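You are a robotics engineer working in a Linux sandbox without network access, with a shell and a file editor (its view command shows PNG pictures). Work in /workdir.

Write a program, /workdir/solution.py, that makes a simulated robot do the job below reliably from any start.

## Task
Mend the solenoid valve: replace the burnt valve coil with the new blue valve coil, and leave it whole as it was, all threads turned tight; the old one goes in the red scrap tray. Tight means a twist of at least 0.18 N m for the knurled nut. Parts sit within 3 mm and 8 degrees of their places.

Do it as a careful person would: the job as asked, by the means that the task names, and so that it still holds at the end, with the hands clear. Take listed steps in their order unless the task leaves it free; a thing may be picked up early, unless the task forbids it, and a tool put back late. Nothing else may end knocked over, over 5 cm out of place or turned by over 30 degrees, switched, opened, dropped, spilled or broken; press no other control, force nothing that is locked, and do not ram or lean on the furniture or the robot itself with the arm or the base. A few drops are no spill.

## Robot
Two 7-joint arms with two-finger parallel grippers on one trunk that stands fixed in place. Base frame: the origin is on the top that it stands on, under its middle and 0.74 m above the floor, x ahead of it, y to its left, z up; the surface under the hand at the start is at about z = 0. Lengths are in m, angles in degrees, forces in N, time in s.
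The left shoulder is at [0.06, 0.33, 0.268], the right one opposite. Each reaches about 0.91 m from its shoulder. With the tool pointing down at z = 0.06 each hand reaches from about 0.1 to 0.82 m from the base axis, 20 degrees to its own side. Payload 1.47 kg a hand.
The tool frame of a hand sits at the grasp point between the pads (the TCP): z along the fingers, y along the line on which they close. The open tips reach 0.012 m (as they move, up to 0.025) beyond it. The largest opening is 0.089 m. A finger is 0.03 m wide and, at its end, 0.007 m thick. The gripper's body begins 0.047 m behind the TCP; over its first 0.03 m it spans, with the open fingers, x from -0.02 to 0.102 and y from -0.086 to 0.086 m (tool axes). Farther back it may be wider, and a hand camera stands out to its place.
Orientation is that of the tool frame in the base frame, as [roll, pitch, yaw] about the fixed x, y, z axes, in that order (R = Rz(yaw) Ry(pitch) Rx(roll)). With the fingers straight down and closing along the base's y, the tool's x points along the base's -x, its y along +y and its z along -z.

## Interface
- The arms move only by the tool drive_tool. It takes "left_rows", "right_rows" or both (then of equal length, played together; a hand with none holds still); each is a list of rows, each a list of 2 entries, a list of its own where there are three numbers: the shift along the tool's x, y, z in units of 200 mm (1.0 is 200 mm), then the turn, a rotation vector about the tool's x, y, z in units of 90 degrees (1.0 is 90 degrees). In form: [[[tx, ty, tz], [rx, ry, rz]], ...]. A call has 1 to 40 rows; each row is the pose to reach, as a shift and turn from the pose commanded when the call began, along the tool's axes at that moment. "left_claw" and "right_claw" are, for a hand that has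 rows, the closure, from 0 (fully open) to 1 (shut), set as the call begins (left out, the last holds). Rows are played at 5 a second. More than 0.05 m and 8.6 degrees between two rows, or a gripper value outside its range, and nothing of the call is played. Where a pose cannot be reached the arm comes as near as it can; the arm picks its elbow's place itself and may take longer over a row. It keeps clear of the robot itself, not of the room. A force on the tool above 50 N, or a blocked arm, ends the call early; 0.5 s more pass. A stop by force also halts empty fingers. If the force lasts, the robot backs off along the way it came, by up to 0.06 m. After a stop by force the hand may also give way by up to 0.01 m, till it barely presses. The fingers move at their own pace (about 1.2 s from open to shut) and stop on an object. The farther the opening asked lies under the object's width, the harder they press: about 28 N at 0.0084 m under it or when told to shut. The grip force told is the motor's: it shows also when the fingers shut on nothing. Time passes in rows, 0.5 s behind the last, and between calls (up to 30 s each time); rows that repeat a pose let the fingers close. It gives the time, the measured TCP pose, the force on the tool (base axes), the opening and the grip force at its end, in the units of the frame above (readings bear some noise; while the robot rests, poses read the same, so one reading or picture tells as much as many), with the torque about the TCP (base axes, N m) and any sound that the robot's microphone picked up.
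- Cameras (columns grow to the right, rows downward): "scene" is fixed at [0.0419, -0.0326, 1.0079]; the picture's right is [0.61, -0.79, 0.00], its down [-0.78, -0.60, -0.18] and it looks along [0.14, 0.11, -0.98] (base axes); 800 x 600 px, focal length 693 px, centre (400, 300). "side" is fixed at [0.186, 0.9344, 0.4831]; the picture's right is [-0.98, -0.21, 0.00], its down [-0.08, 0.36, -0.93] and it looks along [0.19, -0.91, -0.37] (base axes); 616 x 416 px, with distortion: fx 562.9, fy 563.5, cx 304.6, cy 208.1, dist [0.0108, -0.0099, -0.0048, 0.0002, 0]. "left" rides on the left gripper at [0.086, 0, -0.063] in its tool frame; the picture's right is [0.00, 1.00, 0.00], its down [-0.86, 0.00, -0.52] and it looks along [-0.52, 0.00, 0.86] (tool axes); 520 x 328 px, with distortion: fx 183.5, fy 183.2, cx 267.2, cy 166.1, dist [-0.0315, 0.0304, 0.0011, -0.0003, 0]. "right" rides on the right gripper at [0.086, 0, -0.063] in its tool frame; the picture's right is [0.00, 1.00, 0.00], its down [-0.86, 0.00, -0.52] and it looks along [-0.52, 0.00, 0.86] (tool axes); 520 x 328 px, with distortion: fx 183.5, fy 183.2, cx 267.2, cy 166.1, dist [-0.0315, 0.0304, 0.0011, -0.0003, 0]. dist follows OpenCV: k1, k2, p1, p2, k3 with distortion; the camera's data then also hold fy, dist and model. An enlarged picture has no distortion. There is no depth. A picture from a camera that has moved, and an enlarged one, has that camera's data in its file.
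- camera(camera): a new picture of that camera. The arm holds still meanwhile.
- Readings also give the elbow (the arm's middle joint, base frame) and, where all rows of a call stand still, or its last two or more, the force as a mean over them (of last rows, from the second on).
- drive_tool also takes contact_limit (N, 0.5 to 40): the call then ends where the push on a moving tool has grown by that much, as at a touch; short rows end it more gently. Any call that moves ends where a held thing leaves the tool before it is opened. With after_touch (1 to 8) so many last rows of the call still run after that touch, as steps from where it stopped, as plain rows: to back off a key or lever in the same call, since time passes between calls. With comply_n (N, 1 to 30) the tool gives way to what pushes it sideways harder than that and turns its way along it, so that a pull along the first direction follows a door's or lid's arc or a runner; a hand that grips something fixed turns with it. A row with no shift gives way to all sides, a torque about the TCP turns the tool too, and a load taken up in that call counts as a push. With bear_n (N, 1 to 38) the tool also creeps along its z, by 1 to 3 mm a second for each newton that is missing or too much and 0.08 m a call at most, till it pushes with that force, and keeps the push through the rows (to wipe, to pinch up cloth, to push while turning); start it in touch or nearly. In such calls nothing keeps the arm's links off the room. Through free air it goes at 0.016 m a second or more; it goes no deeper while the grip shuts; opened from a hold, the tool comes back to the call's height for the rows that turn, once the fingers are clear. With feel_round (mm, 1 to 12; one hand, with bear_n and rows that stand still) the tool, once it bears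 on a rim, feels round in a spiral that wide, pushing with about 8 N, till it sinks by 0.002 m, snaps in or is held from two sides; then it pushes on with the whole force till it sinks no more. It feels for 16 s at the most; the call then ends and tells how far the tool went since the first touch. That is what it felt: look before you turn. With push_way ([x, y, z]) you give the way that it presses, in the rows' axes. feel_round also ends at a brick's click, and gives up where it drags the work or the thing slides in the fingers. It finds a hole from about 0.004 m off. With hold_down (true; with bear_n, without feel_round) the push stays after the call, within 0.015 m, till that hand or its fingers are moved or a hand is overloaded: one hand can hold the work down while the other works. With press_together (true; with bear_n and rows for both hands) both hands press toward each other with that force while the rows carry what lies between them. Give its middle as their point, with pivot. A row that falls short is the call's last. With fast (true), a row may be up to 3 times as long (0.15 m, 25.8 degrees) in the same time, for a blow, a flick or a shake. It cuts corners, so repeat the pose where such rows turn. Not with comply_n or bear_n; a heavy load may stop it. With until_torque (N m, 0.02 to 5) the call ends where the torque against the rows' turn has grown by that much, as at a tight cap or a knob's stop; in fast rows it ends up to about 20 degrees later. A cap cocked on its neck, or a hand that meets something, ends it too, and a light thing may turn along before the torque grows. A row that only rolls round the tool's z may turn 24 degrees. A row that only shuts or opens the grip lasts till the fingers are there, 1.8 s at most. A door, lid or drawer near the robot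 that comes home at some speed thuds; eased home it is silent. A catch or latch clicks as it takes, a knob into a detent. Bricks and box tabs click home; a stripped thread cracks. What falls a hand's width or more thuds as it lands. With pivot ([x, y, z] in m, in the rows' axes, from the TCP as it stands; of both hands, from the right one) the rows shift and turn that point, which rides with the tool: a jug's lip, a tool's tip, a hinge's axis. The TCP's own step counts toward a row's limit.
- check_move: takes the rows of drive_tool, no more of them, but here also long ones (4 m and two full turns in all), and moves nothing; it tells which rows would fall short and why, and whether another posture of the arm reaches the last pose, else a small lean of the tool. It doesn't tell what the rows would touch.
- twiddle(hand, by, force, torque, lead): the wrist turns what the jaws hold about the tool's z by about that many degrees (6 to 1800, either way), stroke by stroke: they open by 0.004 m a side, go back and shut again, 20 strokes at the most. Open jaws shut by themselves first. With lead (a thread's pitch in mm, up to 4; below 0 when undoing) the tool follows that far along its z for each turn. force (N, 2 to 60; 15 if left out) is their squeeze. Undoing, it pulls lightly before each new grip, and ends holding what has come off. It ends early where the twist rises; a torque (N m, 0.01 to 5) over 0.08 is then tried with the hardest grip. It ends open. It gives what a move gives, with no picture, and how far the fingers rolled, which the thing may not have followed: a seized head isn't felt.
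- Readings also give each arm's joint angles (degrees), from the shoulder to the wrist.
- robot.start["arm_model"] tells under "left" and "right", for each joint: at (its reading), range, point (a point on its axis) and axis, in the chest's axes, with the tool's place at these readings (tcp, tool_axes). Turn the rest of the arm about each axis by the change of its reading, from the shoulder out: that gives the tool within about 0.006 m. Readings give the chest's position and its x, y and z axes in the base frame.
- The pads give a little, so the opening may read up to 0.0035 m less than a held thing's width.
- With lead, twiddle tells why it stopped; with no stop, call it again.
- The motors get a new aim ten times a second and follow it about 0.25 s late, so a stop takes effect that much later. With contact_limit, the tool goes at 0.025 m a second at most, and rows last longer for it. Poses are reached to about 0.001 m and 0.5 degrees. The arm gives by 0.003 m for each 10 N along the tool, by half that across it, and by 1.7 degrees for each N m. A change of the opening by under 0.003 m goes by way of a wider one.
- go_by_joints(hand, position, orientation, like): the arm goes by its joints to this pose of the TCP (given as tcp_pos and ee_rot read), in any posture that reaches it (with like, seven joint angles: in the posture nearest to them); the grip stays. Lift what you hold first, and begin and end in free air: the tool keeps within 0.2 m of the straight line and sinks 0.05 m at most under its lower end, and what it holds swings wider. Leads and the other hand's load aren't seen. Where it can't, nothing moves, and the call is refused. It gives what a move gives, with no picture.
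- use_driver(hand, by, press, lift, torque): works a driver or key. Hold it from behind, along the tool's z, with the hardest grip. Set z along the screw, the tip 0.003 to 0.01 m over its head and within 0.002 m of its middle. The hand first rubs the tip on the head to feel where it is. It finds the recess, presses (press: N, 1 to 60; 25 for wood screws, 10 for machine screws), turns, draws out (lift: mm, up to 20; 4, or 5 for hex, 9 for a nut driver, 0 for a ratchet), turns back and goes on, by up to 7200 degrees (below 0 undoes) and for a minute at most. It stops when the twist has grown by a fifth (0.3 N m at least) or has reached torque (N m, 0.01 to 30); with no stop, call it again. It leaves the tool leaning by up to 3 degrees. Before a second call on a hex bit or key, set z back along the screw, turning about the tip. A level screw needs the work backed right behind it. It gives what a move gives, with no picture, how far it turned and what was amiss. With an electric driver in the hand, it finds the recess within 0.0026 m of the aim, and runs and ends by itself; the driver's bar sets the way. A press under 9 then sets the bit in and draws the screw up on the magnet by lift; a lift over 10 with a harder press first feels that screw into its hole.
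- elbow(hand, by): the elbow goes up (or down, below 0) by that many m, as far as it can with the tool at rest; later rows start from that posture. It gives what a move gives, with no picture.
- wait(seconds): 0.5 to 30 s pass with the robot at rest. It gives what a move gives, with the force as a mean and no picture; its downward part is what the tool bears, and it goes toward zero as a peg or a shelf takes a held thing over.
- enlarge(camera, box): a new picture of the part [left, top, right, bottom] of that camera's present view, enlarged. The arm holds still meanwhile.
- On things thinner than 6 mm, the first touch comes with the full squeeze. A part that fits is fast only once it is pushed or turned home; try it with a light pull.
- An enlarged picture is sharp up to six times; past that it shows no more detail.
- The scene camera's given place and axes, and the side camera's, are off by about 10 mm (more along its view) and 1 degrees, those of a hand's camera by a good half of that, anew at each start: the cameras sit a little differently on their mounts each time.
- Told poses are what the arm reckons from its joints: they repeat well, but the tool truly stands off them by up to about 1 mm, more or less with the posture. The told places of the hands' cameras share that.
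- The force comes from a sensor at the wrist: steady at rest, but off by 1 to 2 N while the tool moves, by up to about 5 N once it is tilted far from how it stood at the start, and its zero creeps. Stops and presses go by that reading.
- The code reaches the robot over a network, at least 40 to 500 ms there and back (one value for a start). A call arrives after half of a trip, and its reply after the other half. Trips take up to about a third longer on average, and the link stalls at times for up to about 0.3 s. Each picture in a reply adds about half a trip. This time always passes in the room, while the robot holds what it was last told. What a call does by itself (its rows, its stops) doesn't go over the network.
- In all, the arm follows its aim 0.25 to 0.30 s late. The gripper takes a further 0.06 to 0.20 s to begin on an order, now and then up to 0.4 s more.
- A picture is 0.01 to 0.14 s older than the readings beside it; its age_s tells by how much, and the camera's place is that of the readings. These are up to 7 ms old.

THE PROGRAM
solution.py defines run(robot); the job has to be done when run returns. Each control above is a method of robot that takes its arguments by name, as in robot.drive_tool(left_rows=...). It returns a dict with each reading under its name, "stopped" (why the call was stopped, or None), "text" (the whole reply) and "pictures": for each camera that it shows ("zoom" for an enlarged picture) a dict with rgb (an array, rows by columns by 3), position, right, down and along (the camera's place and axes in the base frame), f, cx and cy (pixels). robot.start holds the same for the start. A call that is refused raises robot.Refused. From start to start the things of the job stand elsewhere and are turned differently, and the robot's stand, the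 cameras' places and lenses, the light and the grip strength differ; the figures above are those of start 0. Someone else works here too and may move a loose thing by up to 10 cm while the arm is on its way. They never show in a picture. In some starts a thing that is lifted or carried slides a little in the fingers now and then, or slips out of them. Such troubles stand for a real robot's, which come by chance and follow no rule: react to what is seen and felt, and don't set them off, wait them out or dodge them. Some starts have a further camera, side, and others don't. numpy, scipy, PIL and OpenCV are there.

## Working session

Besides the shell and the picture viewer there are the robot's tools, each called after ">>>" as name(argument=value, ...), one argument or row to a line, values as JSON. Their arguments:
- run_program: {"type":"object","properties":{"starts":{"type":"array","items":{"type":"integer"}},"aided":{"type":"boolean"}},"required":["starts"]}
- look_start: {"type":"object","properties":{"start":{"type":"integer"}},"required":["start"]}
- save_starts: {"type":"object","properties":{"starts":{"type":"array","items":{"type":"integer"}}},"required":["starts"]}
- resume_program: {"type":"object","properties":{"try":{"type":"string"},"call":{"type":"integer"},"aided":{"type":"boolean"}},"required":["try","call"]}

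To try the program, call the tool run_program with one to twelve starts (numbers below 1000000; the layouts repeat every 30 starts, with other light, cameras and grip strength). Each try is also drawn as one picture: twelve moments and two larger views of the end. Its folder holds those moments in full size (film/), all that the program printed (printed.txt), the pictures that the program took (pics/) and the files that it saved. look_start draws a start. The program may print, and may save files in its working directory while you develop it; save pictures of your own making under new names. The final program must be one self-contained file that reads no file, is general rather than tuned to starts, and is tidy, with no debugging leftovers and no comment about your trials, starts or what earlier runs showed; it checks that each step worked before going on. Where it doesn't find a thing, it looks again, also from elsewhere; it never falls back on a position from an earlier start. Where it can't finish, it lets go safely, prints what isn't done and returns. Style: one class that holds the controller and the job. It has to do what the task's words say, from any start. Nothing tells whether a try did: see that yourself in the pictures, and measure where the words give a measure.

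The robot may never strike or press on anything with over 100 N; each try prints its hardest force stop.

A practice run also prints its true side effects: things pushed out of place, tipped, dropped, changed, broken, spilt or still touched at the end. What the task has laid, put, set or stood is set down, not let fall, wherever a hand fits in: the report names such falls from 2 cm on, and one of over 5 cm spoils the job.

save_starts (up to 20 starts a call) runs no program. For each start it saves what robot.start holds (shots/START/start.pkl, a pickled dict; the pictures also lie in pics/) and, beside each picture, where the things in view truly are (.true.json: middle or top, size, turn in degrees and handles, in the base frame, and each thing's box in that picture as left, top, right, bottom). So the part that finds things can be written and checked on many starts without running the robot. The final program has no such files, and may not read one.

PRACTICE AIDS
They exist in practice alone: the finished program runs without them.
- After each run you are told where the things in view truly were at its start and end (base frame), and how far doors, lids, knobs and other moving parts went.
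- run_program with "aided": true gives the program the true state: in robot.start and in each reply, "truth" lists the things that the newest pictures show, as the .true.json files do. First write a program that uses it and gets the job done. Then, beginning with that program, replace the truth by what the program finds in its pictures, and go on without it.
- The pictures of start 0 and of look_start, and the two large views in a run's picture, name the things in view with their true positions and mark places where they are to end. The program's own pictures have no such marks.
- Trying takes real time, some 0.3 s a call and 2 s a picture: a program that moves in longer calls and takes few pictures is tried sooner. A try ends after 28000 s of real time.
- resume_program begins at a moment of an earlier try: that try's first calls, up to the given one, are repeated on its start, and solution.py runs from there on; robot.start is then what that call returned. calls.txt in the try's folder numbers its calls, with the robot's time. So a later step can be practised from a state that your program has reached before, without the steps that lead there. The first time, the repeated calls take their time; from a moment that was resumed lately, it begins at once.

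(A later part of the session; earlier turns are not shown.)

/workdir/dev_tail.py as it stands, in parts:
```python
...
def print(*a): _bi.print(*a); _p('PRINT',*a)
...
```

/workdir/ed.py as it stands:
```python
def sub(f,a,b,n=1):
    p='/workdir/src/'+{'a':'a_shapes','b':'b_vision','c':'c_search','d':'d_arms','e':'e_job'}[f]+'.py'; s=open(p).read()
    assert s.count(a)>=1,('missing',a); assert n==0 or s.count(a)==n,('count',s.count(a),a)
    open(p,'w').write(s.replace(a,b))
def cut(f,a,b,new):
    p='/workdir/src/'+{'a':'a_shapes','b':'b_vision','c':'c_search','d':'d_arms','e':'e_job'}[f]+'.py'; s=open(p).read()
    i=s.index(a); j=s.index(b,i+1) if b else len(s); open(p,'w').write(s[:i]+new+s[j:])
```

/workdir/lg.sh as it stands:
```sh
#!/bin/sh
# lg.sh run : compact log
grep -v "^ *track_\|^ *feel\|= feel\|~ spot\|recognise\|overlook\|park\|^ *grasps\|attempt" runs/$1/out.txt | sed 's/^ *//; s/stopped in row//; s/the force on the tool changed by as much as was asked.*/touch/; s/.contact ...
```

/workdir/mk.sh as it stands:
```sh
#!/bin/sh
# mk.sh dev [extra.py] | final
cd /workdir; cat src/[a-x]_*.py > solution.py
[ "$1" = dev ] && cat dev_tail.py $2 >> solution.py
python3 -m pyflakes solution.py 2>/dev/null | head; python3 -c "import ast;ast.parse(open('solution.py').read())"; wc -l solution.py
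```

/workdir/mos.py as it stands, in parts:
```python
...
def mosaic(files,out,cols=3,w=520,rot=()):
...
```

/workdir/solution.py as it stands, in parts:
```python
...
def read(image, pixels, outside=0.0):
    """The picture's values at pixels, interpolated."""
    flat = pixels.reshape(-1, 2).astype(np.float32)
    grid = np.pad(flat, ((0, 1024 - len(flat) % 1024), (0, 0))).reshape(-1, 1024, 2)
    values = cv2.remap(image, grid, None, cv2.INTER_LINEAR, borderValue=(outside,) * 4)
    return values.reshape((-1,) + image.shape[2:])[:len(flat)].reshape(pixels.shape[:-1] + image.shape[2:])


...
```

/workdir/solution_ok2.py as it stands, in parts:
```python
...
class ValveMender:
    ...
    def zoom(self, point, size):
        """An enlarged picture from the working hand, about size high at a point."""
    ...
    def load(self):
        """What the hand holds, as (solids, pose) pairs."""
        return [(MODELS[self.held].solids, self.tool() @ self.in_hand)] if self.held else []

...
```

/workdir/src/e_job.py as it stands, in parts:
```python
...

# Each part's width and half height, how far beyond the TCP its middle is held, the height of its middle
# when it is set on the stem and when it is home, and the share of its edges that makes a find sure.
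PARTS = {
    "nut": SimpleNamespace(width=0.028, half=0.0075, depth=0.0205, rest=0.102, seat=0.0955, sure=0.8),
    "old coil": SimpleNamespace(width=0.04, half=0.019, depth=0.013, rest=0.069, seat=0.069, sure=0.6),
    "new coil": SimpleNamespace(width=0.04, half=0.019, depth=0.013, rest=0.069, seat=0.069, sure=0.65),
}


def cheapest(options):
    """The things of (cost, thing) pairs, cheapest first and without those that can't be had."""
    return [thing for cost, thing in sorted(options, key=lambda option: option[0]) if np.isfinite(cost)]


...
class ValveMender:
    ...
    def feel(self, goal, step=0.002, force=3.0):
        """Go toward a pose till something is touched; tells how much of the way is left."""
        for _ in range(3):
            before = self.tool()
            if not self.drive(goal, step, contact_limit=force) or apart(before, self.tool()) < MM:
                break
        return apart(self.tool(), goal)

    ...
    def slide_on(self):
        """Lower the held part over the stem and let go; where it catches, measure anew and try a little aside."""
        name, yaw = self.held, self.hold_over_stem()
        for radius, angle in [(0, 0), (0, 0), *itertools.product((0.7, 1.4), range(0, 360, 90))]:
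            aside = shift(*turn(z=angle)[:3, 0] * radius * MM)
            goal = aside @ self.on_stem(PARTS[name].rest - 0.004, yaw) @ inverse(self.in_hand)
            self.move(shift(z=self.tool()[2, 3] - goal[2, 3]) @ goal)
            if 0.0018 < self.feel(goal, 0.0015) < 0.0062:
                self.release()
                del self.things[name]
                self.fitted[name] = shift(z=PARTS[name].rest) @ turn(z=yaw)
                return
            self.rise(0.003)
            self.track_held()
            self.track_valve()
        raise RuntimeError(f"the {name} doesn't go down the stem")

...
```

>>> run_program(
  starts=[159],
  aided=true,
)

```text
start 159: the program ran to its end; ended at 616 s after 217 calls; force stops 0; side effects: none; picture: runs/031_start159/film.png
truly, at the start (base frame, m): solenoid valve middle [0.244, 0.196, 0.049], turned -107.0 degrees; blue valve coil middle [0.209, 0.403, 0.029], turned -175.0 degrees; knurled nut middle [0.244, 0.196, 0.095], turned -107.0 degrees; burnt valve coil middle [0.24, 0.197, 0.069], turned -107.0 degrees; red scrap tray top [0.225, -0.053, 0.004], turned 107.0 degrees; spares board middle [0.267, 0.387, 0.005], turned -66.0 degrees; valve leaflet middle [0.508, 0.246, 0.133], turned -92.0 degrees; red scrap tray middle [0.225, -0.053, 0.015], turned -73.0 degrees
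truly, at the end (base frame, m): solenoid valve middle [0.244, 0.196, 0.049], turned -107.0 degrees; blue valve coil middle [0.241, 0.197, 0.069], turned -106.0 degrees; knurled nut middle [0.244, 0.196, 0.095], turned -111.0 degrees; burnt valve coil middle [0.224, -0.046, 0.023], turned -120.0 degrees; red scrap tray top [0.225, -0.053, 0.004], turned 107.0 degrees; spares board middle [0.267, 0.387, 0.005], turned -66.0 degrees; valve leaflet middle [0.508, 0.246, 0.133], turned -92.0 degrees; red scrap tray middle [0.225, -0.053, 0.015], turned -73.0 degrees
The valve is mended.
```

```bash
cd /workdir && ./mk.sh final && cmp solution.py solution_ok2.py; ./lg.sh 031_start159 | grep -v REFUSED | awk '/^fit_new_coil/{f=1} f' | head -110
```

```text
1678 solution.py
fit_new_coil
fetch new coil
put_aside
choose_hand (0.211,0.3998,0.05) (0.2441,0.1955,0.12)
= choose_hand None left
find new coil
> l {c0.0} t286 <237.6 -54.9 73.0 y-29.9 l14.0v> g88.8
inspect new coil [211.  399.8  20. ]
> go_by l  t288 <295.1 431.3 159.7 y19.9 l0.1v> g88.8 q [-23, -41, -1, 163, 0, 58, -3]
> go_by l  t293 <212.8 398.8 118.8 y160.1 l25.1v> g88.8 q [-11, -35, 2, 166, -11, 72, 157] #38
> go_by l  t300 <211.4 401.8 118.9 y-100.0 l24.8v> g88.8 q [-41, -38, -3, 168, 13, 71, -150] #39
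~ fit_part new coil (<210.1 399.2 29.7 y-175.6 l0.4>,0.9227) TRUE [209, 403, 29] y-175 t0 #40
= inspect <210.1 399.2 29.7 y-175.6 l0.4> 
= find <210.1 399.2 29.7 y-175.6 l0.4> 
grip new coil <210.1 399.2 29.7 y-175.6 l0.4> .
= grasps (<213.6 394.2 41.1 y-55.7 l28.0v>,<214.9 392.3 39.6 y124.3 l40.0v>,<213.9 393.9 40.9 y124.3 l30.0v>,..59) 
> go_by l  t313 <227.7 375.1 100.7 y-55.6 l28.2v> g88.8 q [9, -35, 0, 170, -21, 66, -34]
> go_by l  t313 <227.4 375.3 85.4 y-55.5 l28.1v> g88.8 q [8, -31, 0, 171, -22, 62, -33]
> l {c0.4} t315 <227.3 375.3 85.4 y-55.5 l28.1v> g52.8
recheck new coil <210.1 399.2 29.7 y-175.6 l0.4>
~ fe new coil (<210.7 398.6 29.7 y-175.6 l0.4>,0.9931) TRUE [209, 403, 29] y-175 t0 #41
= recheck <210.7 398.6 29.7 y-175.6 l0.4> 
> l {6.0} t318 <214.0 393.7 41.3 y-55.8 l28.0v> g52.8
> l {c1.0} t320 <214.1 393.6 41.4 y-55.8 l27.9v> g40.8
= grip None in_hand <0.2 -0.1 13.1 y119.9 l28.2v> pitch -28.2
lift
> l  t321 <214.3 392.8 66.0 y-55.8 l27.9v> g40.8
~ fit_held new coil (<210.3 399.5 53.4 y-175.6 l0.6>,0.8786) TRUE [210, 402, 54] y-175 t0 #42
= track_held True in_hand <-1.0 -0.4 14.7 y119.7 l28.2v> pitch -28.2
slide_on
hold_over_stem
> go_by l  t323 <214.2 392.5 148.4 y-55.9 l28.0v> g40.8 q [8, -48, -1, 169, -21, 79, -41]
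> go_by l  t325 <252.3 196.6 148.9 y12.8 l28.3v> g40.8 q [20, -21, 0, 151, 16, 75, 25]
~ fit_held new coil (<245.2 194.3 136.5 y-107.0 l0.8>,0.911) TRUE [242, 196, 136] y-106 t0 #43
= track_held True in_hand <-0.6 0.5 14.4 y119.8 l27.5v> pitch -27.5
~ fe valve (<243.6 195.4 -0.7 y-107.1 l0.0>,0.9192) TRUE [244, 196, 49] y-107 t0 #44 #45
~ fe valve (<243.5 195.3 -0.8 y-107.0 l0.0>,0.9532) TRUE [244, 196, 49] y-107 t0
> l  t326 <249.8 197.8 132.6 y12.7 l27.4v> g40.8
~ fit_held new coil (<242.6 195.2 119.8 y-107.1 l0.1>,0.9178) TRUE [239, 197, 120] y-106 t1 #46
= track_held True in_hand <-0.8 0.8 14.8 y119.8 l27.5v> pitch -27.5
~ fe valve (<243.9 195.4 -0.8 y-107.1 l0.0>,0.9345) TRUE [244, 196, 49] y-107 t0 #47 #48
~ fe valve (<243.7 195.4 -0.9 y-107.0 l0.0>,0.9356) TRUE [244, 196, 49] y-107 t0
> l  t328 <251.6 198.3 133.3 y12.8 l27.4v> g40.8
~ fit_held new coil (<244.1 195.4 120.7 y-107.0 l0.1>,0.9712) TRUE [241, 197, 121] y-106 t1 #49
= track_held True in_hand <-1.3 1.0 14.9 y119.8 l27.5v> pitch -27.5
~ fe valve (<243.4 195.4 -0.9 y-107.1 l0.0>,0.9294) TRUE [244, 196, 49] y-107 t0 #50 #51
~ fe valve (<243.4 195.4 -0.9 y-106.9 l0.0>,0.9268) TRUE [244, 196, 49] y-107 t0
= hold_over_stem -0 
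> l  t329 <250.3 198.9 132.6 y12.8 l27.4v> g40.8
> l {3.0} t337 <251.0 197.9 81.7 y12.8 l27.5v> g40.8 STOP  37: touch
> l {3.0} t338 <250.9 198.0 81.7 y12.8 l27.5v> g40.8 STOP  3: touch
release
> l {c0.36} t339 <250.9 198.0 81.7 y12.8 l27.5v> g56.8
> l  t341 <268.8 202.2 117.0 y12.8 l27.4v> g56.8
align_coil
check_coil
> l {c0.0} t342 <268.7 202.2 117.0 y12.8 l27.5v> g88.8
> go_by l  t346 <243.0 195.2 139.4 y163.2 l0.1v> g88.8 q [38, -47, -2, 170, -1, 57, -160]
~ fe valve (<244.7 195.2 -0.9 y-107.1 l0.0>,0.8995) TRUE [244, 196, 49] y-107 t0 #52 #53
~ fe valve (<244.5 195.3 -0.5 y-107.0 l0.0>,0.9298) TRUE [244, 196, 49] y-107 t0
~ fe new coil (<244.4 195.6 69.7 y-107.0 l0.0>,0.9462) TRUE [240, 197, 69] y-106 t0 #54
~ find_connector new coil (<244.4 195.6 69.7 y-106.0 l0.0>,60) TRUE [240, 197, 69] y-106 t0
= check_coil 1 
fit_nut
fetch nut
put_aside
choose_hand (0.3401,0.1152,0.05) (0.2445,0.1953,0.12)
= choose_hand None left
find nut
inspect nut [340.1 115.2   6.9]
> go_by l  t352 <360.1 80.9 97.4 y-59.9 l0.3v> g88.8 q [36, -2, 3, 144, 1, 39, -21]
> go_by l  t356 <333.0 154.7 97.3 y100.0 l0.1v> g88.8 q [34, -15, -1, 157, 0, 38, 133] #55
> go_by l  t362 <302.4 101.5 97.1 y-159.9 l0.0v> g88.8 q [45, -13, -2, 155, -1, 38, -116] #56
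~ fit_part nut (<339.5 114.9 7.9 y80.9 l0.7>,0.9683) TRUE [339, 115, 8] y-161 t0 #57
= inspect <339.5 114.9 7.9 y80.9 l0.7> 
= find <339.5 114.9 7.9 y80.9 l0.7> 
grip nut <339.5 114.9 7.9 y80.9 l0.7> .
= grasps (<339.4 115.1 28.4 y-69.1 l0.7v>,<339.4 115.1 28.4 y-54.1 l0.7v>,<339.4 114.9 28.4 y-69.1 l0.2v>,..150) 
> go_by l  t371 <339.0 115.5 78.6 y-69.1 l0.6v> g88.8 q [33, -7, 5, 153, 1, 33, -33]
> l {c0.56} t373 <339.0 115.4 78.5 y-69.1 l0.6v> g38.4
recheck nut <339.5 114.9 7.9 y80.9 l0.7>
~ fe nut (<339.7 114.7 7.9 y80.9 l0.7>,0.939) TRUE [339, 115, 8] y-161 t0 #58
= recheck <339.7 114.7 7.9 y80.9 l0.7> 
> l {6.0} t376 <339.5 114.9 28.5 y-69.1 l0.5v> g38.4
> l {c1.0} t377 <339.5 114.9 28.5 y-69.1 l0.5v> g28.0
= grip None in_hand <0.1 -0.0 20.6 y-150.0 l0.2v> pitch -0.2
lift
> l  t379 <339.2 115.1 54.0 y-69.1 l0.6v> g28.0
~ fit_held nut (<339.8 115.3 32.9 y80.9 l0.3>,0.939) TRUE [339, 116, 33] y-161 t0 #59
= track_held True in_hand <-0.2 -0.6 21.1 y-150.0 l0.9v> pitch 0.8
slide_on
hold_over_stem
> go_by l  t380 <339.6 115.2 146.1 y-69.1 l0.5v> g28.0 q [37, -16, 0, 148, 0, 47, -32]
> go_by l  t383 <244.4 194.9 146.5 y12.8 l0.9v> g28.0 q [36, -48, 1, 169, 0, 58, 49]
~ fit_held nut (<243.6 194.5 124.7 y162.8 l0.9>,0.9878) TRUE [244, 195, 125] y-79 t0 #60
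= track_held True in_hand <-1.2 0.3 21.8 y-150.0 l1.8v> pitch 1.7
~ fe valve (<244.3 195.3 -0.5 y-107.0 l0.0>,0.8956) TRUE [244, 196, 49] y-107 t0 #61 #62
~ fe valve (<244.1 195.3 -0.6 y-106.9 l0.0>,0.9203) TRUE [244, 196, 49] y-107 t0
> l  t385 <244.8 195.6 130.5 y12.8 l1.9v> g28.0
~ fit_held nut (<243.9 195.5 108.7 y162.8 l0.1>,0.9878) TRUE [244, 196, 109] y-79 t1 #63
= track_held True in_hand <-1.5 0.3 21.8 y-150.0 l2.0v> pitch 1.7
~ fe valve (<243.9 195.5 -0.6 y-106.9 l0.0>,0.8936) TRUE [244, 196, 49] y-107 t0 #64 #65
~ fe valve (<244.1 195.4 -0.5 y-106.9 l0.0>,0.9147) TRUE [244, 196, 49] y-107 t0
= hold_over_stem -90.27 
> l  t386 <244.9 195.5 130.7 y12.8 l1.9v> g28.0
> l {3.0} t388 <245.2 195.1 124.7 y12.8 l1.9v> g28.0 STOP  6: touch
> l {3.0} t389 <245.2 195.1 124.6 y12.8 l1.9v> g28.0 STOP  2: touch
release
> l {c0.51} t390 <245.2 195.1 124.6 y12.8 l1.9v> g43.6
> l  t391 <244.2 194.7 165.4 y12.8 l1.8v> g43.6
```

```bash
cd /workdir && cat fp.py; awk '$2>305 && $2<460' runs/030_start159/calls.txt | awk '{printf "%s:%s:%s ", $1,$2,substr($4,1,3)}'; ls runs/030_start159/pics | head -5; ls runs/030_start159/pics | wc -l
```

```text
# fp.py run t0 t1 every cols w : pictures of a final-build run
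import glob,json,cv2,mos,sys,numpy as np
r,t0,t1,ev,cols,w=sys.argv[1],*map(int,sys.argv[2:])
fs=sorted(glob.glob(f'runs/{r}/pics/*zoom.png'))
calls=[l.split() for l in open(f'runs/{r}/calls.txt') if l.split()[0].isdigit()]
en=[i for i,c in enumerate(calls) if c[3]=='enlarge']; ims=[]; o=''
for i,c in enumerate(calls):
    if not t0<float(c[1])<t1: continue
    if c[3]=='enlarge':
        f=fs[en.index(i)]; d=json.load(open(f[:-3]+'json')); im=cv2.imread(f)
        cv2.putText(im,f"{c[0]} {c[1]} {[round(x*100) for x in d['position']]}",(5,30),0,1,(0,255,255),2); ims.append(im); o+=f' Z{c[0]}'
    else: o+=' '+c[3][:2]+('!' if len(c)>4 else '')
print(o); mos.mosaic(ims[::ev],'pics/m.png',cols,w)
96:305.4:go_ 97:306.2:go_ 98:306.3:che 99:307.7:dri 100:307.7:enl 101:310.4:dri 102:312.3:dri 103:314.1:dri 104:314.1:enl 105:315.6:go_ 106:317.6:go_ 107:317.7:enl 108:317.8:enl 109:317.9:enl 110:319.4:dri 111:319.5:enl 112:319.6:enl 113:319.7:enl 114:320.6:dri 115:320.7:enl 116:320.8:enl 117:320.9:enl 118:321.8:dri 119:321.8:enl 120:321.9:enl 121:322.1:enl 122:322.9:dri 123:330.0:dri 124:331.2:dri 125:332.0:dri 126:332.0:enl 127:332.2:enl 128:332.3:enl 129:333.1:dri 130:334.3:dri 131:335.2:dri 132:336.0:dri 133:336.1:enl 134:336.2:enl 135:336.3:enl 136:337.2:dri 137:338.3:dri 138:339.1:dri 139:339.2:enl 140:339.3:enl 141:339.4:enl 142:340.3:dri 143:341.3:dri 144:342.0:dri 145:342.1:enl 146:342.2:enl 147:342.3:enl 148:343.2:dri 149:344.3:dri 150:345.0:dri 151:345.1:enl 152:345.2:enl 153:345.3:enl 154:346.2:dri 155:347.3:dri 156:348.1:dri 157:348.1:enl 158:348.3:enl 159:348.4:enl 160:349.3:dri 161:350.4:dri 162:351.1:dri 163:351.2:enl 164:351.3:enl 165:351.4:enl 166:352.4:dri 167:353.4:dri 168:354.2:dri 169:354.2:enl 170:354.4:enl 171:354.5:enl 172:355.4:dri 173:356.5:dri 174:357.3:dri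 175:357.3:enl 176:357.5:enl 177:357.6:enl 178:358.5:dri 179:359.6:dri 180:360.7:dri 181:362.1:dri 182:362.8:dri 183:362.9:enl 184:363.0:enl 185:363.1:enl 186:364.8:wai 187:367.2:dri 188:368.3:go_ 189:370.5:go_ 190:371.6:go_ 191:371.6:enl 192:375.8:dri 193:377.0:dri 194:378.1:dri 195:379.5:dri 196:381.0:dri 197:382.7:go_ 198:382.8:enl 199:387.0:go_ 200:387.0:enl 201:388.4:go_ 202:394.1:go_ 203:395.1:go_ 204:395.1:enl 205:402.8:go_ 206:405.7:go_ 207:406.8:go_ 208:406.8:che 209:408.2:dri 210:408.3:enl 211:410.9:dri 212:412.3:dri 213:413.9:dri 214:413.9:enl 215:415.2:go_ 216:417.1:go_ 217:417.1:enl 218:417.3:enl 219:417.4:enl 220:418.7:dri 221:418.7:enl 222:418.9:enl 223:418.9:enl 224:419.8:dri 225:423.1:dri 226:424.2:dri 227:424.9:dri 228:425.0:enl 229:425.1:enl 230:425.2:enl 231:426.1:dri 232:432.3:dri 233:433.4:dri 234:434.6:dri 235:436.2:dri 236:437.6:dri 237:441.9:go_ 238:441.9:enl 239:442.0:enl 240:442.2:enl 241:449.8:go_ 242:449.9:che 243:451.5:dri 244:451.5:enl 245:454.4:dri 246:456.3:dri 247:457.0:dri 248:458.2:dri 249:459.8:dri 000_left.json
000_left.png
000_right.json
000_right.png
000_scene.json
322
```

```bash
cd /workdir && python3 - <<'E'
import glob,json,cv2,mos
r='030_start159'
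fs=sorted(glob.glob(f'runs/{r}/pics/*zoom.png'))
calls=[l.split() for l in open(f'runs/{r}/calls.txt') if l.split()[0].isdigit()]
en=[int(c[0]) for c in calls if c[3]=='enlarge']; ims=[]
for n in (104,119,121,126,127,128,133,183,184,191,228,240):
    f=fs[en.index(n)]; d=json.load(open(f[:-3]+'json')); im=cv2.imread(f)
    cv2.putText(im,f"{n} {[round(x*1000) for x in d['position']]}",(5,30),0,1,(0,255,255),2); ims.append(im)
mos.mosaic(ims,'pics/m.png',3,480)
for n in en:
    if 100<=n<=240:
        d=json.load(open(fs[en.index(n)][:-3]+'json')); print(n,[round(x*1000,1) for x in d['position']],end='; ')
E
```

```text
100 [287.5, 287.3, 100.9]; 104 [274.7, 305.6, 83.0]; 107 [355.8, 221.4, 165.7]; 108 [355.7, 221.2, 165.4]; 109 [355.7, 221.1, 165.3]; 111 [355.6, 221.7, 149.4]; 112 [355.5, 221.7, 149.1]; 113 [355.5, 221.7, 149.0]; 115 [356.2, 222.2, 148.4]; 116 [356.2, 222.1, 148.5]; 117 [356.3, 222.1, 148.5]; 119 [357.3, 222.5, 149.7]; 120 [357.4, 222.5, 149.7]; 121 [357.4, 222.4, 149.7]; 126 [356.1, 222.2, 104.7]; 127 [356.1, 222.2, 104.7]; 128 [356.1, 222.2, 104.7]; 133 [356.3, 221.9, 106.8]; 134 [356.3, 221.9, 106.8]; 135 [356.3, 221.9, 106.8]; 139 [356.7, 222.2, 108.6]; 140 [356.7, 222.2, 108.6]; 141 [356.7, 222.2, 108.6]; 145 [357.4, 223.2, 111.2]; 146 [357.4, 223.2, 111.2]; 147 [357.4, 223.2, 111.2]; 151 [357.7, 223.2, 113.5]; 152 [357.7, 223.2, 113.5]; 153 [357.7, 223.2, 113.5]; 157 [357.7, 224.0, 116.0]; 158 [357.7, 224.0, 116.0]; 159 [357.7, 224.0, 116.0]; 163 [359.3, 223.0, 117.2]; 164 [359.3, 223.0, 117.2]; 165 [359.3, 223.0, 117.2]; 169 [360.2, 224.9, 120.2]; 170 [360.2, 224.9, 120.2]; 171 [360.2, 224.9, 120.2]; 175 [359.9, 225.1, 124.1]; 176 [359.9, 225.1, 124.0]; 177 [359.9, 225.1, 124.0]; 183 [360.2, 224.1, 120.1]; 184 [360.2, 224.1, 120.1]; 185 [360.2, 224.1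, 120.1]; 191 [481.0, -98.5, 77.8]; 198 [478.8, -124.0, 174.0]; 200 [264.2, 1.4, 173.0]; 204 [445.4, 66.7, 172.9]; 210 [431.1, -114.3, 145.9]; 214 [431.1, -113.8, 121.3]; 217 [330.7, 173.3, 214.0]; 218 [330.7, 173.1, 214.1]; 219 [330.7, 173.0, 214.1]; 221 [334.0, 173.0, 197.0]; 222 [334.0, 172.9, 197.2]; 223 [334.0, 172.9, 197.2]; 228 [333.5, 171.9, 184.5]; 229 [333.5, 171.9, 184.4]; 230 [333.5, 171.9, 184.4]; 238 [166.6, 223.6, 203.4]; 239 [166.5, 223.6, 203.4]; 240 [166.5, 223.5, 203.4]; 
```

View /workdir/pics/m.png

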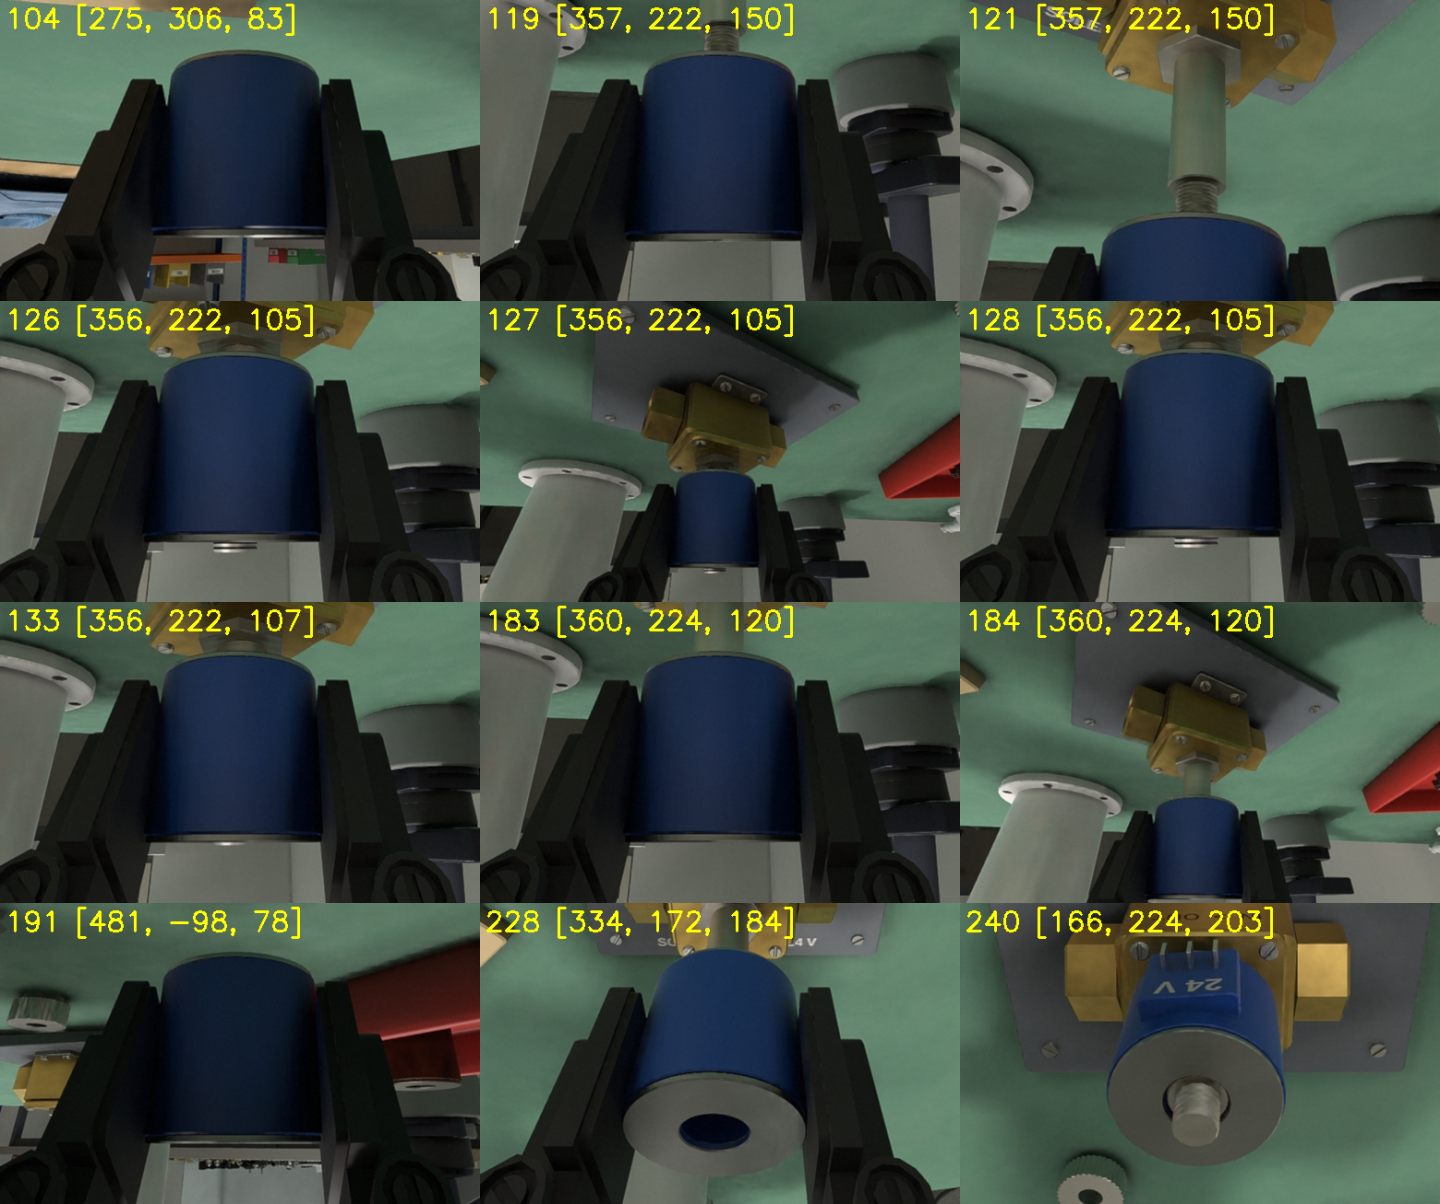

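```bash
cd /workdir && python3 - <<'E'
from ed import *
cut('e','# Each part\'s width','\n\ndef cheapest','''# Each part's width and half height, how far beyond the TCP its middle is held, the height of its middle
# when it is set on the stem and when it is home, how far it may glide down the stem by itself, and the
# share of its edges that makes a find sure.
COIL = dict(width=0.04, half=0.019, depth=0.013, rest=0.069, seat=0.069, glide=0.01)
PARTS = {
    "nut": SimpleNamespace(width=0.028, half=0.0075, depth=0.0205, rest=0.102, seat=0.0955, glide=0.0022, sure=0.8),
    "old coil": SimpleNamespace(**COIL, sure=0.6),
    "new coil": SimpleNamespace(**COIL, sure=0.65),
}
''')
sub('e','if 0.0018 < self.feel(goal, 0.0015) < 0.0062:','if -0.0022 < self.feel(goal, 0.0015) - 0.004 < PARTS[name].glide:')
E
sed -n 1,26p src/e_job.py; ./mk.sh dev
```

```text
# ---------------------------------------------------------------- the job

STEM_TOP = 0.098
TRAY_FLOOR = 0.004
TIGHT = 0.22            # N m that the nut has to withstand
FIRMEST = 0.33          # N m with which it is nipped up
PITCHES = (-28, 55)     # how far the hand may lean in a grip
SPARE = 0.012           # how much wider than a part the fingers open

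# Each part's width and half height, how far beyond the TCP its middle is held, the height of its middle
# when it is set on the stem and when it is home, how far it may glide down the stem by itself, and the
# share of its edges that makes a find sure.
COIL = dict(width=0.04, half=0.019, depth=0.013, rest=0.069, seat=0.069, glide=0.01)
PARTS = {
    "nut": SimpleNamespace(width=0.028, half=0.0075, depth=0.0205, rest=0.102, seat=0.0955, glide=0.0022, sure=0.8),
    "old coil": SimpleNamespace(**COIL, sure=0.6),
    "new coil": SimpleNamespace(**COIL, sure=0.65),
}


def cheapest(options):
    """The things of (cost, thing) pairs, cheapest first and without those that can't be had."""
    return [thing for cost, thing in sorted(options, key=lambda option: option[0]) if np.isfinite(cost)]

1754 solution.py
```

>>> run_program(
  starts=[171,172,173,175,177,179,180,181,189,191,206,208],
  aided=true,
)

```text
start 171: the program ran to its end; ended at 650 s after 213 calls; force stops 0; side effects: none; picture: runs/032_start171/film.png
truly, at the start (base frame, m): solenoid valve middle [0.358, 0.167, 0.049], turned -129.0 degrees; blue valve coil middle [0.396, 0.33, 0.023], turned 76.0 degrees; knurled nut middle [0.358, 0.167, 0.095], turned -129.0 degrees; burnt valve coil middle [0.355, 0.169, 0.069], turned -129.0 degrees; red scrap tray top [0.367, -0.046, 0.004], turned 105.0 degrees; valve leaflet middle [0.58, 0.205, 0.133], turned -88.0 degrees; red scrap tray middle [0.367, -0.046, 0.015], turned -75.0 degrees
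truly, at the end (base frame, m): solenoid valve middle [0.358, 0.168, 0.049], turned -128.0 degrees; blue valve coil middle [0.355, 0.17, 0.069], turned -129.0 degrees; knurled nut middle [0.358, 0.168, 0.095], turned 161.0 degrees; burnt valve coil middle [0.365, -0.043, 0.023], turned -120.0 degrees; red scrap tray top [0.367, -0.046, 0.004], turned 105.0 degrees; spares board middle [0.32, 0.366, 0.005], turned -83.0 degrees; valve leaflet middle [0.58, 0.205, 0.133], turned -88.0 degrees; red scrap tray middle [0.367, -0.046, 0.015], turned -75.0 degrees
The valve is mended.

start 172: the program ran to its end; ended at 635 s after 214 calls; force stops 0; side effects: none; picture: runs/032_start172/film.png
truly, at the start (base frame, m): solenoid valve middle [0.184, 0.164, 0.049], turned -53.0 degrees; blue valve coil middle [0.339, 0.351, 0.025], turned -41.0 degrees; knurled nut middle [0.184, 0.164, 0.095], turned -53.0 degrees; burnt valve coil middle [0.181, 0.162, 0.069], turned -53.0 degrees; red scrap tray top [0.276, -0.113, 0.004], turned 61.0 degrees; valve leaflet middle [0.59, 0.174, 0.133], turned -99.0 degrees; spares board middle [0.275, 0.363, 0.005], turned -93.0 degrees; red scrap tray middle [0.276, -0.113, 0.015], turned -119.0 degrees
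truly, at the end (base frame, m): solenoid valve middle [0.184, 0.166, 0.049], turned -54.0 degrees; blue valve coil middle [0.18, 0.164, 0.069], turned -55.0 degrees; knurled nut middle [0.184, 0.166, 0.095], turned -58.0 degrees; burnt valve coil middle [0.271, -0.11, 0.023], turned -105.0 degrees; red scrap tray top [0.276, -0.113, 0.004], turned 61.0 degrees; spares board middle [0.275, 0.363, 0.005], turned -93.0 degrees; red scrap tray middle [0.276, -0.113, 0.015], turned -119.0 degrees
The valve is mended.

start 173: the program ran to its end; ended at 651 s after 219 calls; force stops 0; side effects: none; picture: runs/032_start173/film.png
truly, at the start (base frame, m): solenoid valve middle [0.348, 0.144, 0.049], turned -100.0 degrees; blue valve coil middle [0.239, 0.043, 0.019], turned 178.0 degrees; knurled nut middle [0.348, 0.144, 0.095], turned -100.0 degrees; burnt valve coil middle [0.344, 0.145, 0.069], turned -100.0 degrees; red scrap tray top [0.279, -0.09, 0.004], turned 86.0 degrees; valve leaflet middle [0.549, 0.167, 0.133], turned -93.0 degrees; spares board middle [0.201, 0.317, 0.005], turned -55.0 degrees; red scrap tray middle [0.279, -0.09, 0.015], turned -94.0 degrees
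truly, at the end (base frame, m): solenoid valve middle [0.347, 0.145, 0.049], turned -100.0 degrees; blue valve coil middle [0.344, 0.145, 0.069], turned -100.0 degrees; knurled nut middle [0.347, 0.145, 0.095], turned 50.0 degrees; burnt valve coil middle [0.28, -0.084, 0.023], turned -120.0 degrees; red scrap tray top [0.279, -0.09, 0.004], turned 86.0 degrees; spares board middle [0.201, 0.317, 0.005], turned -55.0 degrees; red scrap tray middle [0.279, -0.09, 0.015], turned -94.0 degrees; valve leaflet middle [0.549, 0.167, 0.133], turned -93.0 degrees
The valve is mended.

start 175: the program ran to its end; ended at 635 s after 214 calls; force stops 0; side effects: none; picture: runs/032_start175/film.png
truly, at the start (base frame, m): solenoid valve middle [0.351, 0.094, 0.049], turned -96.0 degrees; blue valve coil middle [0.23, 0.14, 0.019], turned 142.0 degrees; knurled nut middle [0.351, 0.094, 0.095], turned -96.0 degrees; burnt valve coil middle [0.348, 0.094, 0.069], turned -96.0 degrees; red scrap tray top [0.225, -0.082, 0.004], turned 86.0 degrees; valve leaflet middle [0.568, 0.105, 0.133], turned -89.0 degrees; red scrap tray middle [0.225, -0.082, 0.015], turned -94.0 degrees; spares board middle [0.242, 0.313, 0.005], turned -100.0 degrees
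truly, at the end (base frame, m): solenoid valve middle [0.351, 0.094, 0.049], turned -96.0 degrees; blue valve coil middle [0.348, 0.095, 0.069], turned -96.0 degrees; knurled nut middle [0.351, 0.094, 0.095], turned 27.0 degrees; burnt valve coil middle [0.221, -0.079, 0.023], turned -119.0 degrees; red scrap tray top [0.225, -0.082, 0.004], turned 86.0 degrees; spares board middle [0.242, 0.313, 0.005], turned -100.0 degrees
The valve is mended.

start 177: the program ran to its end; ended at 668 s after 217 calls; force stops 0; side effects: none; picture: runs/032_start177/film.png
truly, at the start (base frame, m): solenoid valve middle [0.32, 0.072, 0.049], turned -91.0 degrees; blue valve coil middle [0.196, 0.119, 0.019], turned -170.0 degrees; knurled nut middle [0.32, 0.072, 0.095], turned -91.0 degrees; burnt valve coil middle [0.316, 0.072, 0.069], turned -91.0 degrees; red scrap tray top [0.278, -0.124, 0.004], turned 73.0 degrees; valve leaflet middle [0.53, 0.033, 0.133], turned -89.0 degrees; spares board middle [0.26, 0.271, 0.005], turned -108.0 degrees; red scrap tray middle [0.278, -0.124, 0.015], turned -107.0 degrees
truly, at the end (base frame, m): solenoid valve middle [0.319, 0.073, 0.049], turned -91.0 degrees; blue valve coil middle [0.316, 0.073, 0.069], turned -91.0 degrees; knurled nut middle [0.319, 0.073, 0.095], turned 48.0 degrees; burnt valve coil middle [0.271, -0.123, 0.023], turned -90.0 degrees; red scrap tray top [0.278, -0.124, 0.004], turned 73.0 degrees; spares board middle [0.26, 0.271, 0.005], turned -108.0 degrees; red scrap tray middle [0.278, -0.124, 0.015], turned -107.0 degrees
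The valve is mended.

start 179: the program ran to its end; ended at 765 s after 264 calls; force stops 0; side effects: none; picture: runs/032_start179/film.png
truly, at the start (base frame, m): solenoid valve middle [0.263, 0.145, 0.049], turned -52.0 degrees; blue valve coil middle [0.298, 0.267, 0.026], turned 99.0 degrees; knurled nut middle [0.263, 0.145, 0.095], turned -52.0 degrees; burnt valve coil middle [0.26, 0.143, 0.069], turned -52.0 degrees; red scrap tray top [0.34, -0.117, 0.004], turned 89.0 degrees; spares board middle [0.323, 0.335, 0.005], turned -70.0 degrees; valve leaflet middle [0.55, 0.2, 0.133], turned -99.0 degrees; red scrap tray middle [0.34, -0.117, 0.015], turned -91.0 degrees
truly, at the end (base frame, m): solenoid valve middle [0.263, 0.146, 0.049], turned -52.0 degrees; blue valve coil middle [0.26, 0.144, 0.069], turned -52.0 degrees; knurled nut middle [0.263, 0.146, 0.095], turned 145.0 degrees; burnt valve coil middle [0.336, -0.12, 0.023], turned -60.0 degrees; red scrap tray top [0.34, -0.117, 0.004], turned 89.0 degrees; spares board middle [0.323, 0.335, 0.005], turned -70.0 degrees; valve leaflet middle [0.55, 0.2, 0.133], turned -99.0 degrees; red scrap tray middle [0.34, -0.117, 0.015], turned -91.0 degrees
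take_nut_off: the nut isn't in the fingers
The valve is mended.

start 180: the program ran to its end; ended at 801 s after 258 calls; force stops 0; side effects: none; picture: runs/032_start180/film.png
truly, at the start (base frame, m): solenoid valve middle [0.186, 0.078, 0.049], turned -105.0 degrees; blue valve coil middle [0.311, 0.31, 0.018], turned 108.0 degrees; knurled nut middle [0.186, 0.078, 0.095], turned -105.0 degrees; burnt valve coil middle [0.182, 0.079, 0.069], turned -105.0 degrees; red scrap tray top [0.241, -0.117, 0.004], turned 95.0 degrees; valve leaflet middle [0.539, 0.079, 0.133], turned -82.0 degrees; spares board middle [0.233, 0.286, 0.005], turned -74.0 degrees; red scrap tray middle [0.241, -0.117, 0.015], turned -85.0 degrees
truly, at the end (base frame, m): solenoid valve middle [0.186, 0.078, 0.049], turned -105.0 degrees; blue valve coil middle [0.182, 0.08, 0.069], turned -105.0 degrees; knurled nut middle [0.186, 0.078, 0.095], turned -137.0 degrees; burnt valve coil middle [0.236, -0.123, 0.023], turned -120.0 degrees; red scrap tray top [0.241, -0.117, 0.004], turned 95.0 degrees; spares board middle [0.233, 0.286, 0.005], turned -74.0 degrees
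fit_nut: the nut has moved
The valve is mended.

start 181: the program ran to its end; ended at 676 s after 237 calls; force stops 0; side effects: none; picture: runs/032_start181/film.png
truly, at the start (base frame, m): solenoid valve middle [0.153, 0.032, 0.049], turned -82.0 degrees; blue valve coil middle [0.227, 0.295, 0.019], turned -84.0 degrees; knurled nut middle [0.153, 0.032, 0.095], turned -82.0 degrees; burnt valve coil middle [0.149, 0.031, 0.069], turned -82.0 degrees; red scrap tray top [0.159, -0.143, 0.004], turned 83.0 degrees; valve leaflet middle [0.458, 0.087, 0.133], turned -87.0 degrees; spares board middle [0.174, 0.232, 0.005], turned -102.0 degrees; red scrap tray middle [0.159, -0.143, 0.015], turned -97.0 degrees
truly, at the end (base frame, m): solenoid valve middle [0.153, 0.034, 0.049], turned -82.0 degrees; blue valve coil middle [0.149, 0.033, 0.069], turned -82.0 degrees; knurled nut middle [0.153, 0.034, 0.095], turned 158.0 degrees; burnt valve coil middle [0.155, -0.141, 0.023], turned -120.0 degrees; red scrap tray top [0.159, -0.143, 0.004], turned 83.0 degrees
fit_new_coil: the new coil has moved
The valve is mended.

start 189: the program ran to its end; ended at 906 s after 342 calls; force stops 0; side effects: none; picture: runs/032_start189/film.png
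truly, at the start (base frame, m): solenoid valve middle [0.244, 0.196, 0.049], turned -107.0 degrees; blue valve coil middle [0.209, 0.403, 0.029], turned -175.0 degrees; knurled nut middle [0.244, 0.196, 0.095], turned -107.0 degrees; burnt valve coil middle [0.24, 0.197, 0.069], turned -107.0 degrees; red scrap tray top [0.225, -0.053, 0.004], turned 107.0 degrees; valve leaflet middle [0.508, 0.246, 0.133], turned -92.0 degrees; red scrap tray middle [0.225, -0.053, 0.015], turned -73.0 degrees; spares board middle [0.267, 0.387, 0.005], turned -66.0 degrees
truly, at the end (base frame, m): solenoid valve middle [0.244, 0.198, 0.049], turned -107.0 degrees; blue valve coil middle [0.241, 0.199, 0.069], turned -107.0 degrees; knurled nut middle [0.244, 0.198, 0.095], turned 127.0 degrees; burnt valve coil middle [0.222, -0.052, 0.023], turned -116.0 degrees; red scrap tray top [0.225, -0.053, 0.004], turned 107.0 degrees; spares board middle [0.267, 0.387, 0.005], turned -66.0 degrees; valve leaflet middle [0.508, 0.246, 0.133], turned -92.0 degrees
take_nut_off: the nut isn't in the fingers
scrap_old_coil: the old coil isn't in the fingers
The valve is mended.

start 191: the program ran to its end; ended at 660 s after 215 calls; force stops 0; side effects: none; picture: runs/032_start191/film.png
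truly, at the start (base frame, m): solenoid valve middle [0.158, 0.04, 0.049], turned -114.0 degrees; blue valve coil middle [0.229, 0.215, 0.019], turned 71.0 degrees; knurled nut middle [0.158, 0.04, 0.095], turned -114.0 degrees; burnt valve coil middle [0.155, 0.042, 0.069], turned -114.0 degrees; red scrap tray top [0.281, -0.19, 0.004], turned 64.0 degrees; valve leaflet middle [0.59, 0.146, 0.133], turned -97.0 degrees; spares board middle [0.305, 0.198, 0.005], turned -96.0 degrees; red scrap tray middle [0.281, -0.19, 0.015], turned -116.0 degrees
truly, at the end (base frame, m): solenoid valve middle [0.158, 0.041, 0.049], turned -114.0 degrees; blue valve coil middle [0.155, 0.043, 0.069], turned -116.0 degrees; knurled nut middle [0.158, 0.041, 0.095], turned 164.0 degrees; burnt valve coil middle [0.277, -0.187, 0.023], turned -120.0 degrees; red scrap tray top [0.281, -0.19, 0.004], turned 64.0 degrees; spares board middle [0.305, 0.198, 0.005], turned -96.0 degrees; red scrap tray middle [0.281, -0.19, 0.015], turned -116.0 degrees
The valve is mended.

start 206: the program ran to its end; ended at 769 s after 268 calls; force stops 0; side effects: none; picture: runs/032_start206/film.png
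truly, at the start (base frame, m): solenoid valve middle [0.174, -0.198, 0.049], turned -30.0 degrees; blue valve coil middle [0.306, 0.13, 0.024], turned 71.0 degrees; knurled nut middle [0.174, -0.198, 0.095], turned -30.0 degrees; burnt valve coil middle [0.173, -0.202, 0.069], turned -30.0 degrees; red scrap tray top [0.358, -0.4, 0.004], turned 86.0 degrees; valve leaflet middle [0.595, -0.216, 0.133], turned -91.0 degrees; red scrap tray middle [0.358, -0.4, 0.015], turned -94.0 degrees; spares board middle [0.334, 0.059, 0.005], turned -94.0 degrees
truly, at the end (base frame, m): solenoid valve middle [0.174, -0.199, 0.049], turned -30.0 degrees; blue valve coil middle [0.172, -0.202, 0.069], turned -30.0 degrees; knurled nut middle [0.174, -0.199, 0.095], turned -67.0 degrees; burnt valve coil middle [0.355, -0.405, 0.023], turned -30.0 degrees; red scrap tray top [0.358, -0.4, 0.004], turned 86.0 degrees; red scrap tray middle [0.358, -0.4, 0.015], turned -94.0 degrees; valve leaflet middle [0.595, -0.216, 0.133], turned -91.0 degrees
fit_new_coil: the new coil isn't in the fingers
The valve is mended.

start 208: the program ran to its end; ended at 659 s after 214 calls; force stops 0; side effects: none; picture: runs/032_start208/film.png
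truly, at the start (base frame, m): solenoid valve middle [0.236, 0.061, 0.049], turned -84.0 degrees; blue valve coil middle [0.297, 0.239, 0.024], turned -64.0 degrees; knurled nut middle [0.236, 0.061, 0.095], turned -84.0 degrees; burnt valve coil middle [0.232, 0.061, 0.069], turned -84.0 degrees; red scrap tray top [0.373, -0.182, 0.004], turned 112.0 degrees; valve leaflet middle [0.582, 0.155, 0.133], turned -86.0 degrees; spares board middle [0.363, 0.28, 0.005], turned -56.0 degrees; red scrap tray middle [0.373, -0.182, 0.015], turned -68.0 degrees
truly, at the end (base frame, m): solenoid valve middle [0.236, 0.061, 0.049], turned -84.0 degrees; blue valve coil middle [0.233, 0.061, 0.069], turned -85.0 degrees; knurled nut middle [0.236, 0.061, 0.095], turned -119.0 degrees; burnt valve coil middle [0.369, -0.181, 0.023], turned -90.0 degrees; red scrap tray top [0.373, -0.182, 0.004], turned 112.0 degrees; spares board middle [0.363, 0.28, 0.005], turned -56.0 degrees; red scrap tray middle [0.373, -0.182, 0.015], turned -68.0 degrees
The valve is mended.
```

```bash
cd /workdir && ./mk.sh final
```

```text
1680 solution.py
```

```bash
cd /workdir && grep "> twidd" runs/032_start189/out.txt | tail -3 | cut -c1-520; python3 - <<'E'
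import re,glob,numpy as np
for f in sorted(glob.glob('/workdir/runs/032_*/out.txt')):
    s=open(f).read()
    F=[np.linalg.norm(eval(m)) for m in re.findall(r' F (\[[^\]]*\])',s)]
    last=[l for l in s.split('\n') if '> twidd' in l][-1]
    print(f.split('/')[-2],'maxF %.0f'%max(F),re.search(r"STOP.*",last).group(0)[:190])
E
awk 'length>120' solution.py | wc -l; tail -4 solution.py
```

```text
          > twidd l {'by': 720, 'lead': 1.0, 'torque': 0.22} t841 <244.1 198.1 116.4 y-9.3 l0.2v> F [-0.2, 0.1, 0.1] Tz -0.01 g41.5 q [38, -44, -2, 172, -2, 52, 28] STOP the twist at the wrist rose to the torque asked for fingers rolled: 10.0 strokes: 2
          > twidd l {'by': 45, 'lead': 1.0, 'torque': 0.33} t865 <243.7 197.9 116.1 y-35.4 l0.2v> F [-0.1, -0.2, 0.3] Tz 0.0 g42.0 q [37, -44, -2, 173, -2, 52, 2] fingers rolled: 45.0 strokes: 2
          > twidd l {'by': 90, 'lead': 1.0, 'torque': 0.22} t887 <244.5 198.1 116.1 y-0.5 l0.1v> F [-0.1, 0.2, -0.1] Tz -0.01 g42.5 q [36, -44, -1, 172, -1, 52, 36] STOP the twist at the wrist rose to the torque asked for fingers rolled: 1.0 strokes: 2
032_start171 maxF 2 STOP the twist at the wrist rose to the torque asked for fingers rolled: 1.0 strokes: 2
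032_start172 maxF 2 STOP the twist at the wrist rose to the torque asked for fingers rolled: 1.0 strokes: 2
032_start173 maxF 2 STOP the twist at the wrist rose to the torque asked for fingers rolled: 1.0 strokes: 2
032_start175 maxF 3 STOP the twist at the wrist rose to the torque asked for fingers rolled: 17.0 strokes: 2
032_start177 maxF 2 STOP the twist at the wrist rose to the torque asked for fingers rolled: 1.0 strokes: 2
032_start179 maxF 2 STOP the twist at the wrist rose to the torque asked for fingers rolled: 1.0 strokes: 2
032_start180 maxF 2 STOP the twist at the wrist rose to the torque asked for fingers rolled: 0.0 strokes: 2
032_start181 maxF 2 STOP the twist at the wrist rose to the torque asked for fingers rolled: 21.0 strokes: 2
032_start189 maxF 4 STOP the twist at the wrist rose to the torque asked for fingers rolled: 1.0 strokes: 2
032_start191 maxF 3 STOP the twist at the wrist rose to the torque asked for fingers rolled: 8.0 strokes: 2
032_start206 maxF 3 STOP the twist at the wrist rose to the torque asked for fingers rolled: 1.0 strokes: 2
032_start208 maxF 2 STOP the twist at the wrist rose to the torque asked for fingers rolled: 1.0 strokes: 2
0


def run(robot):
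    ValveMender(robot).mend()
```

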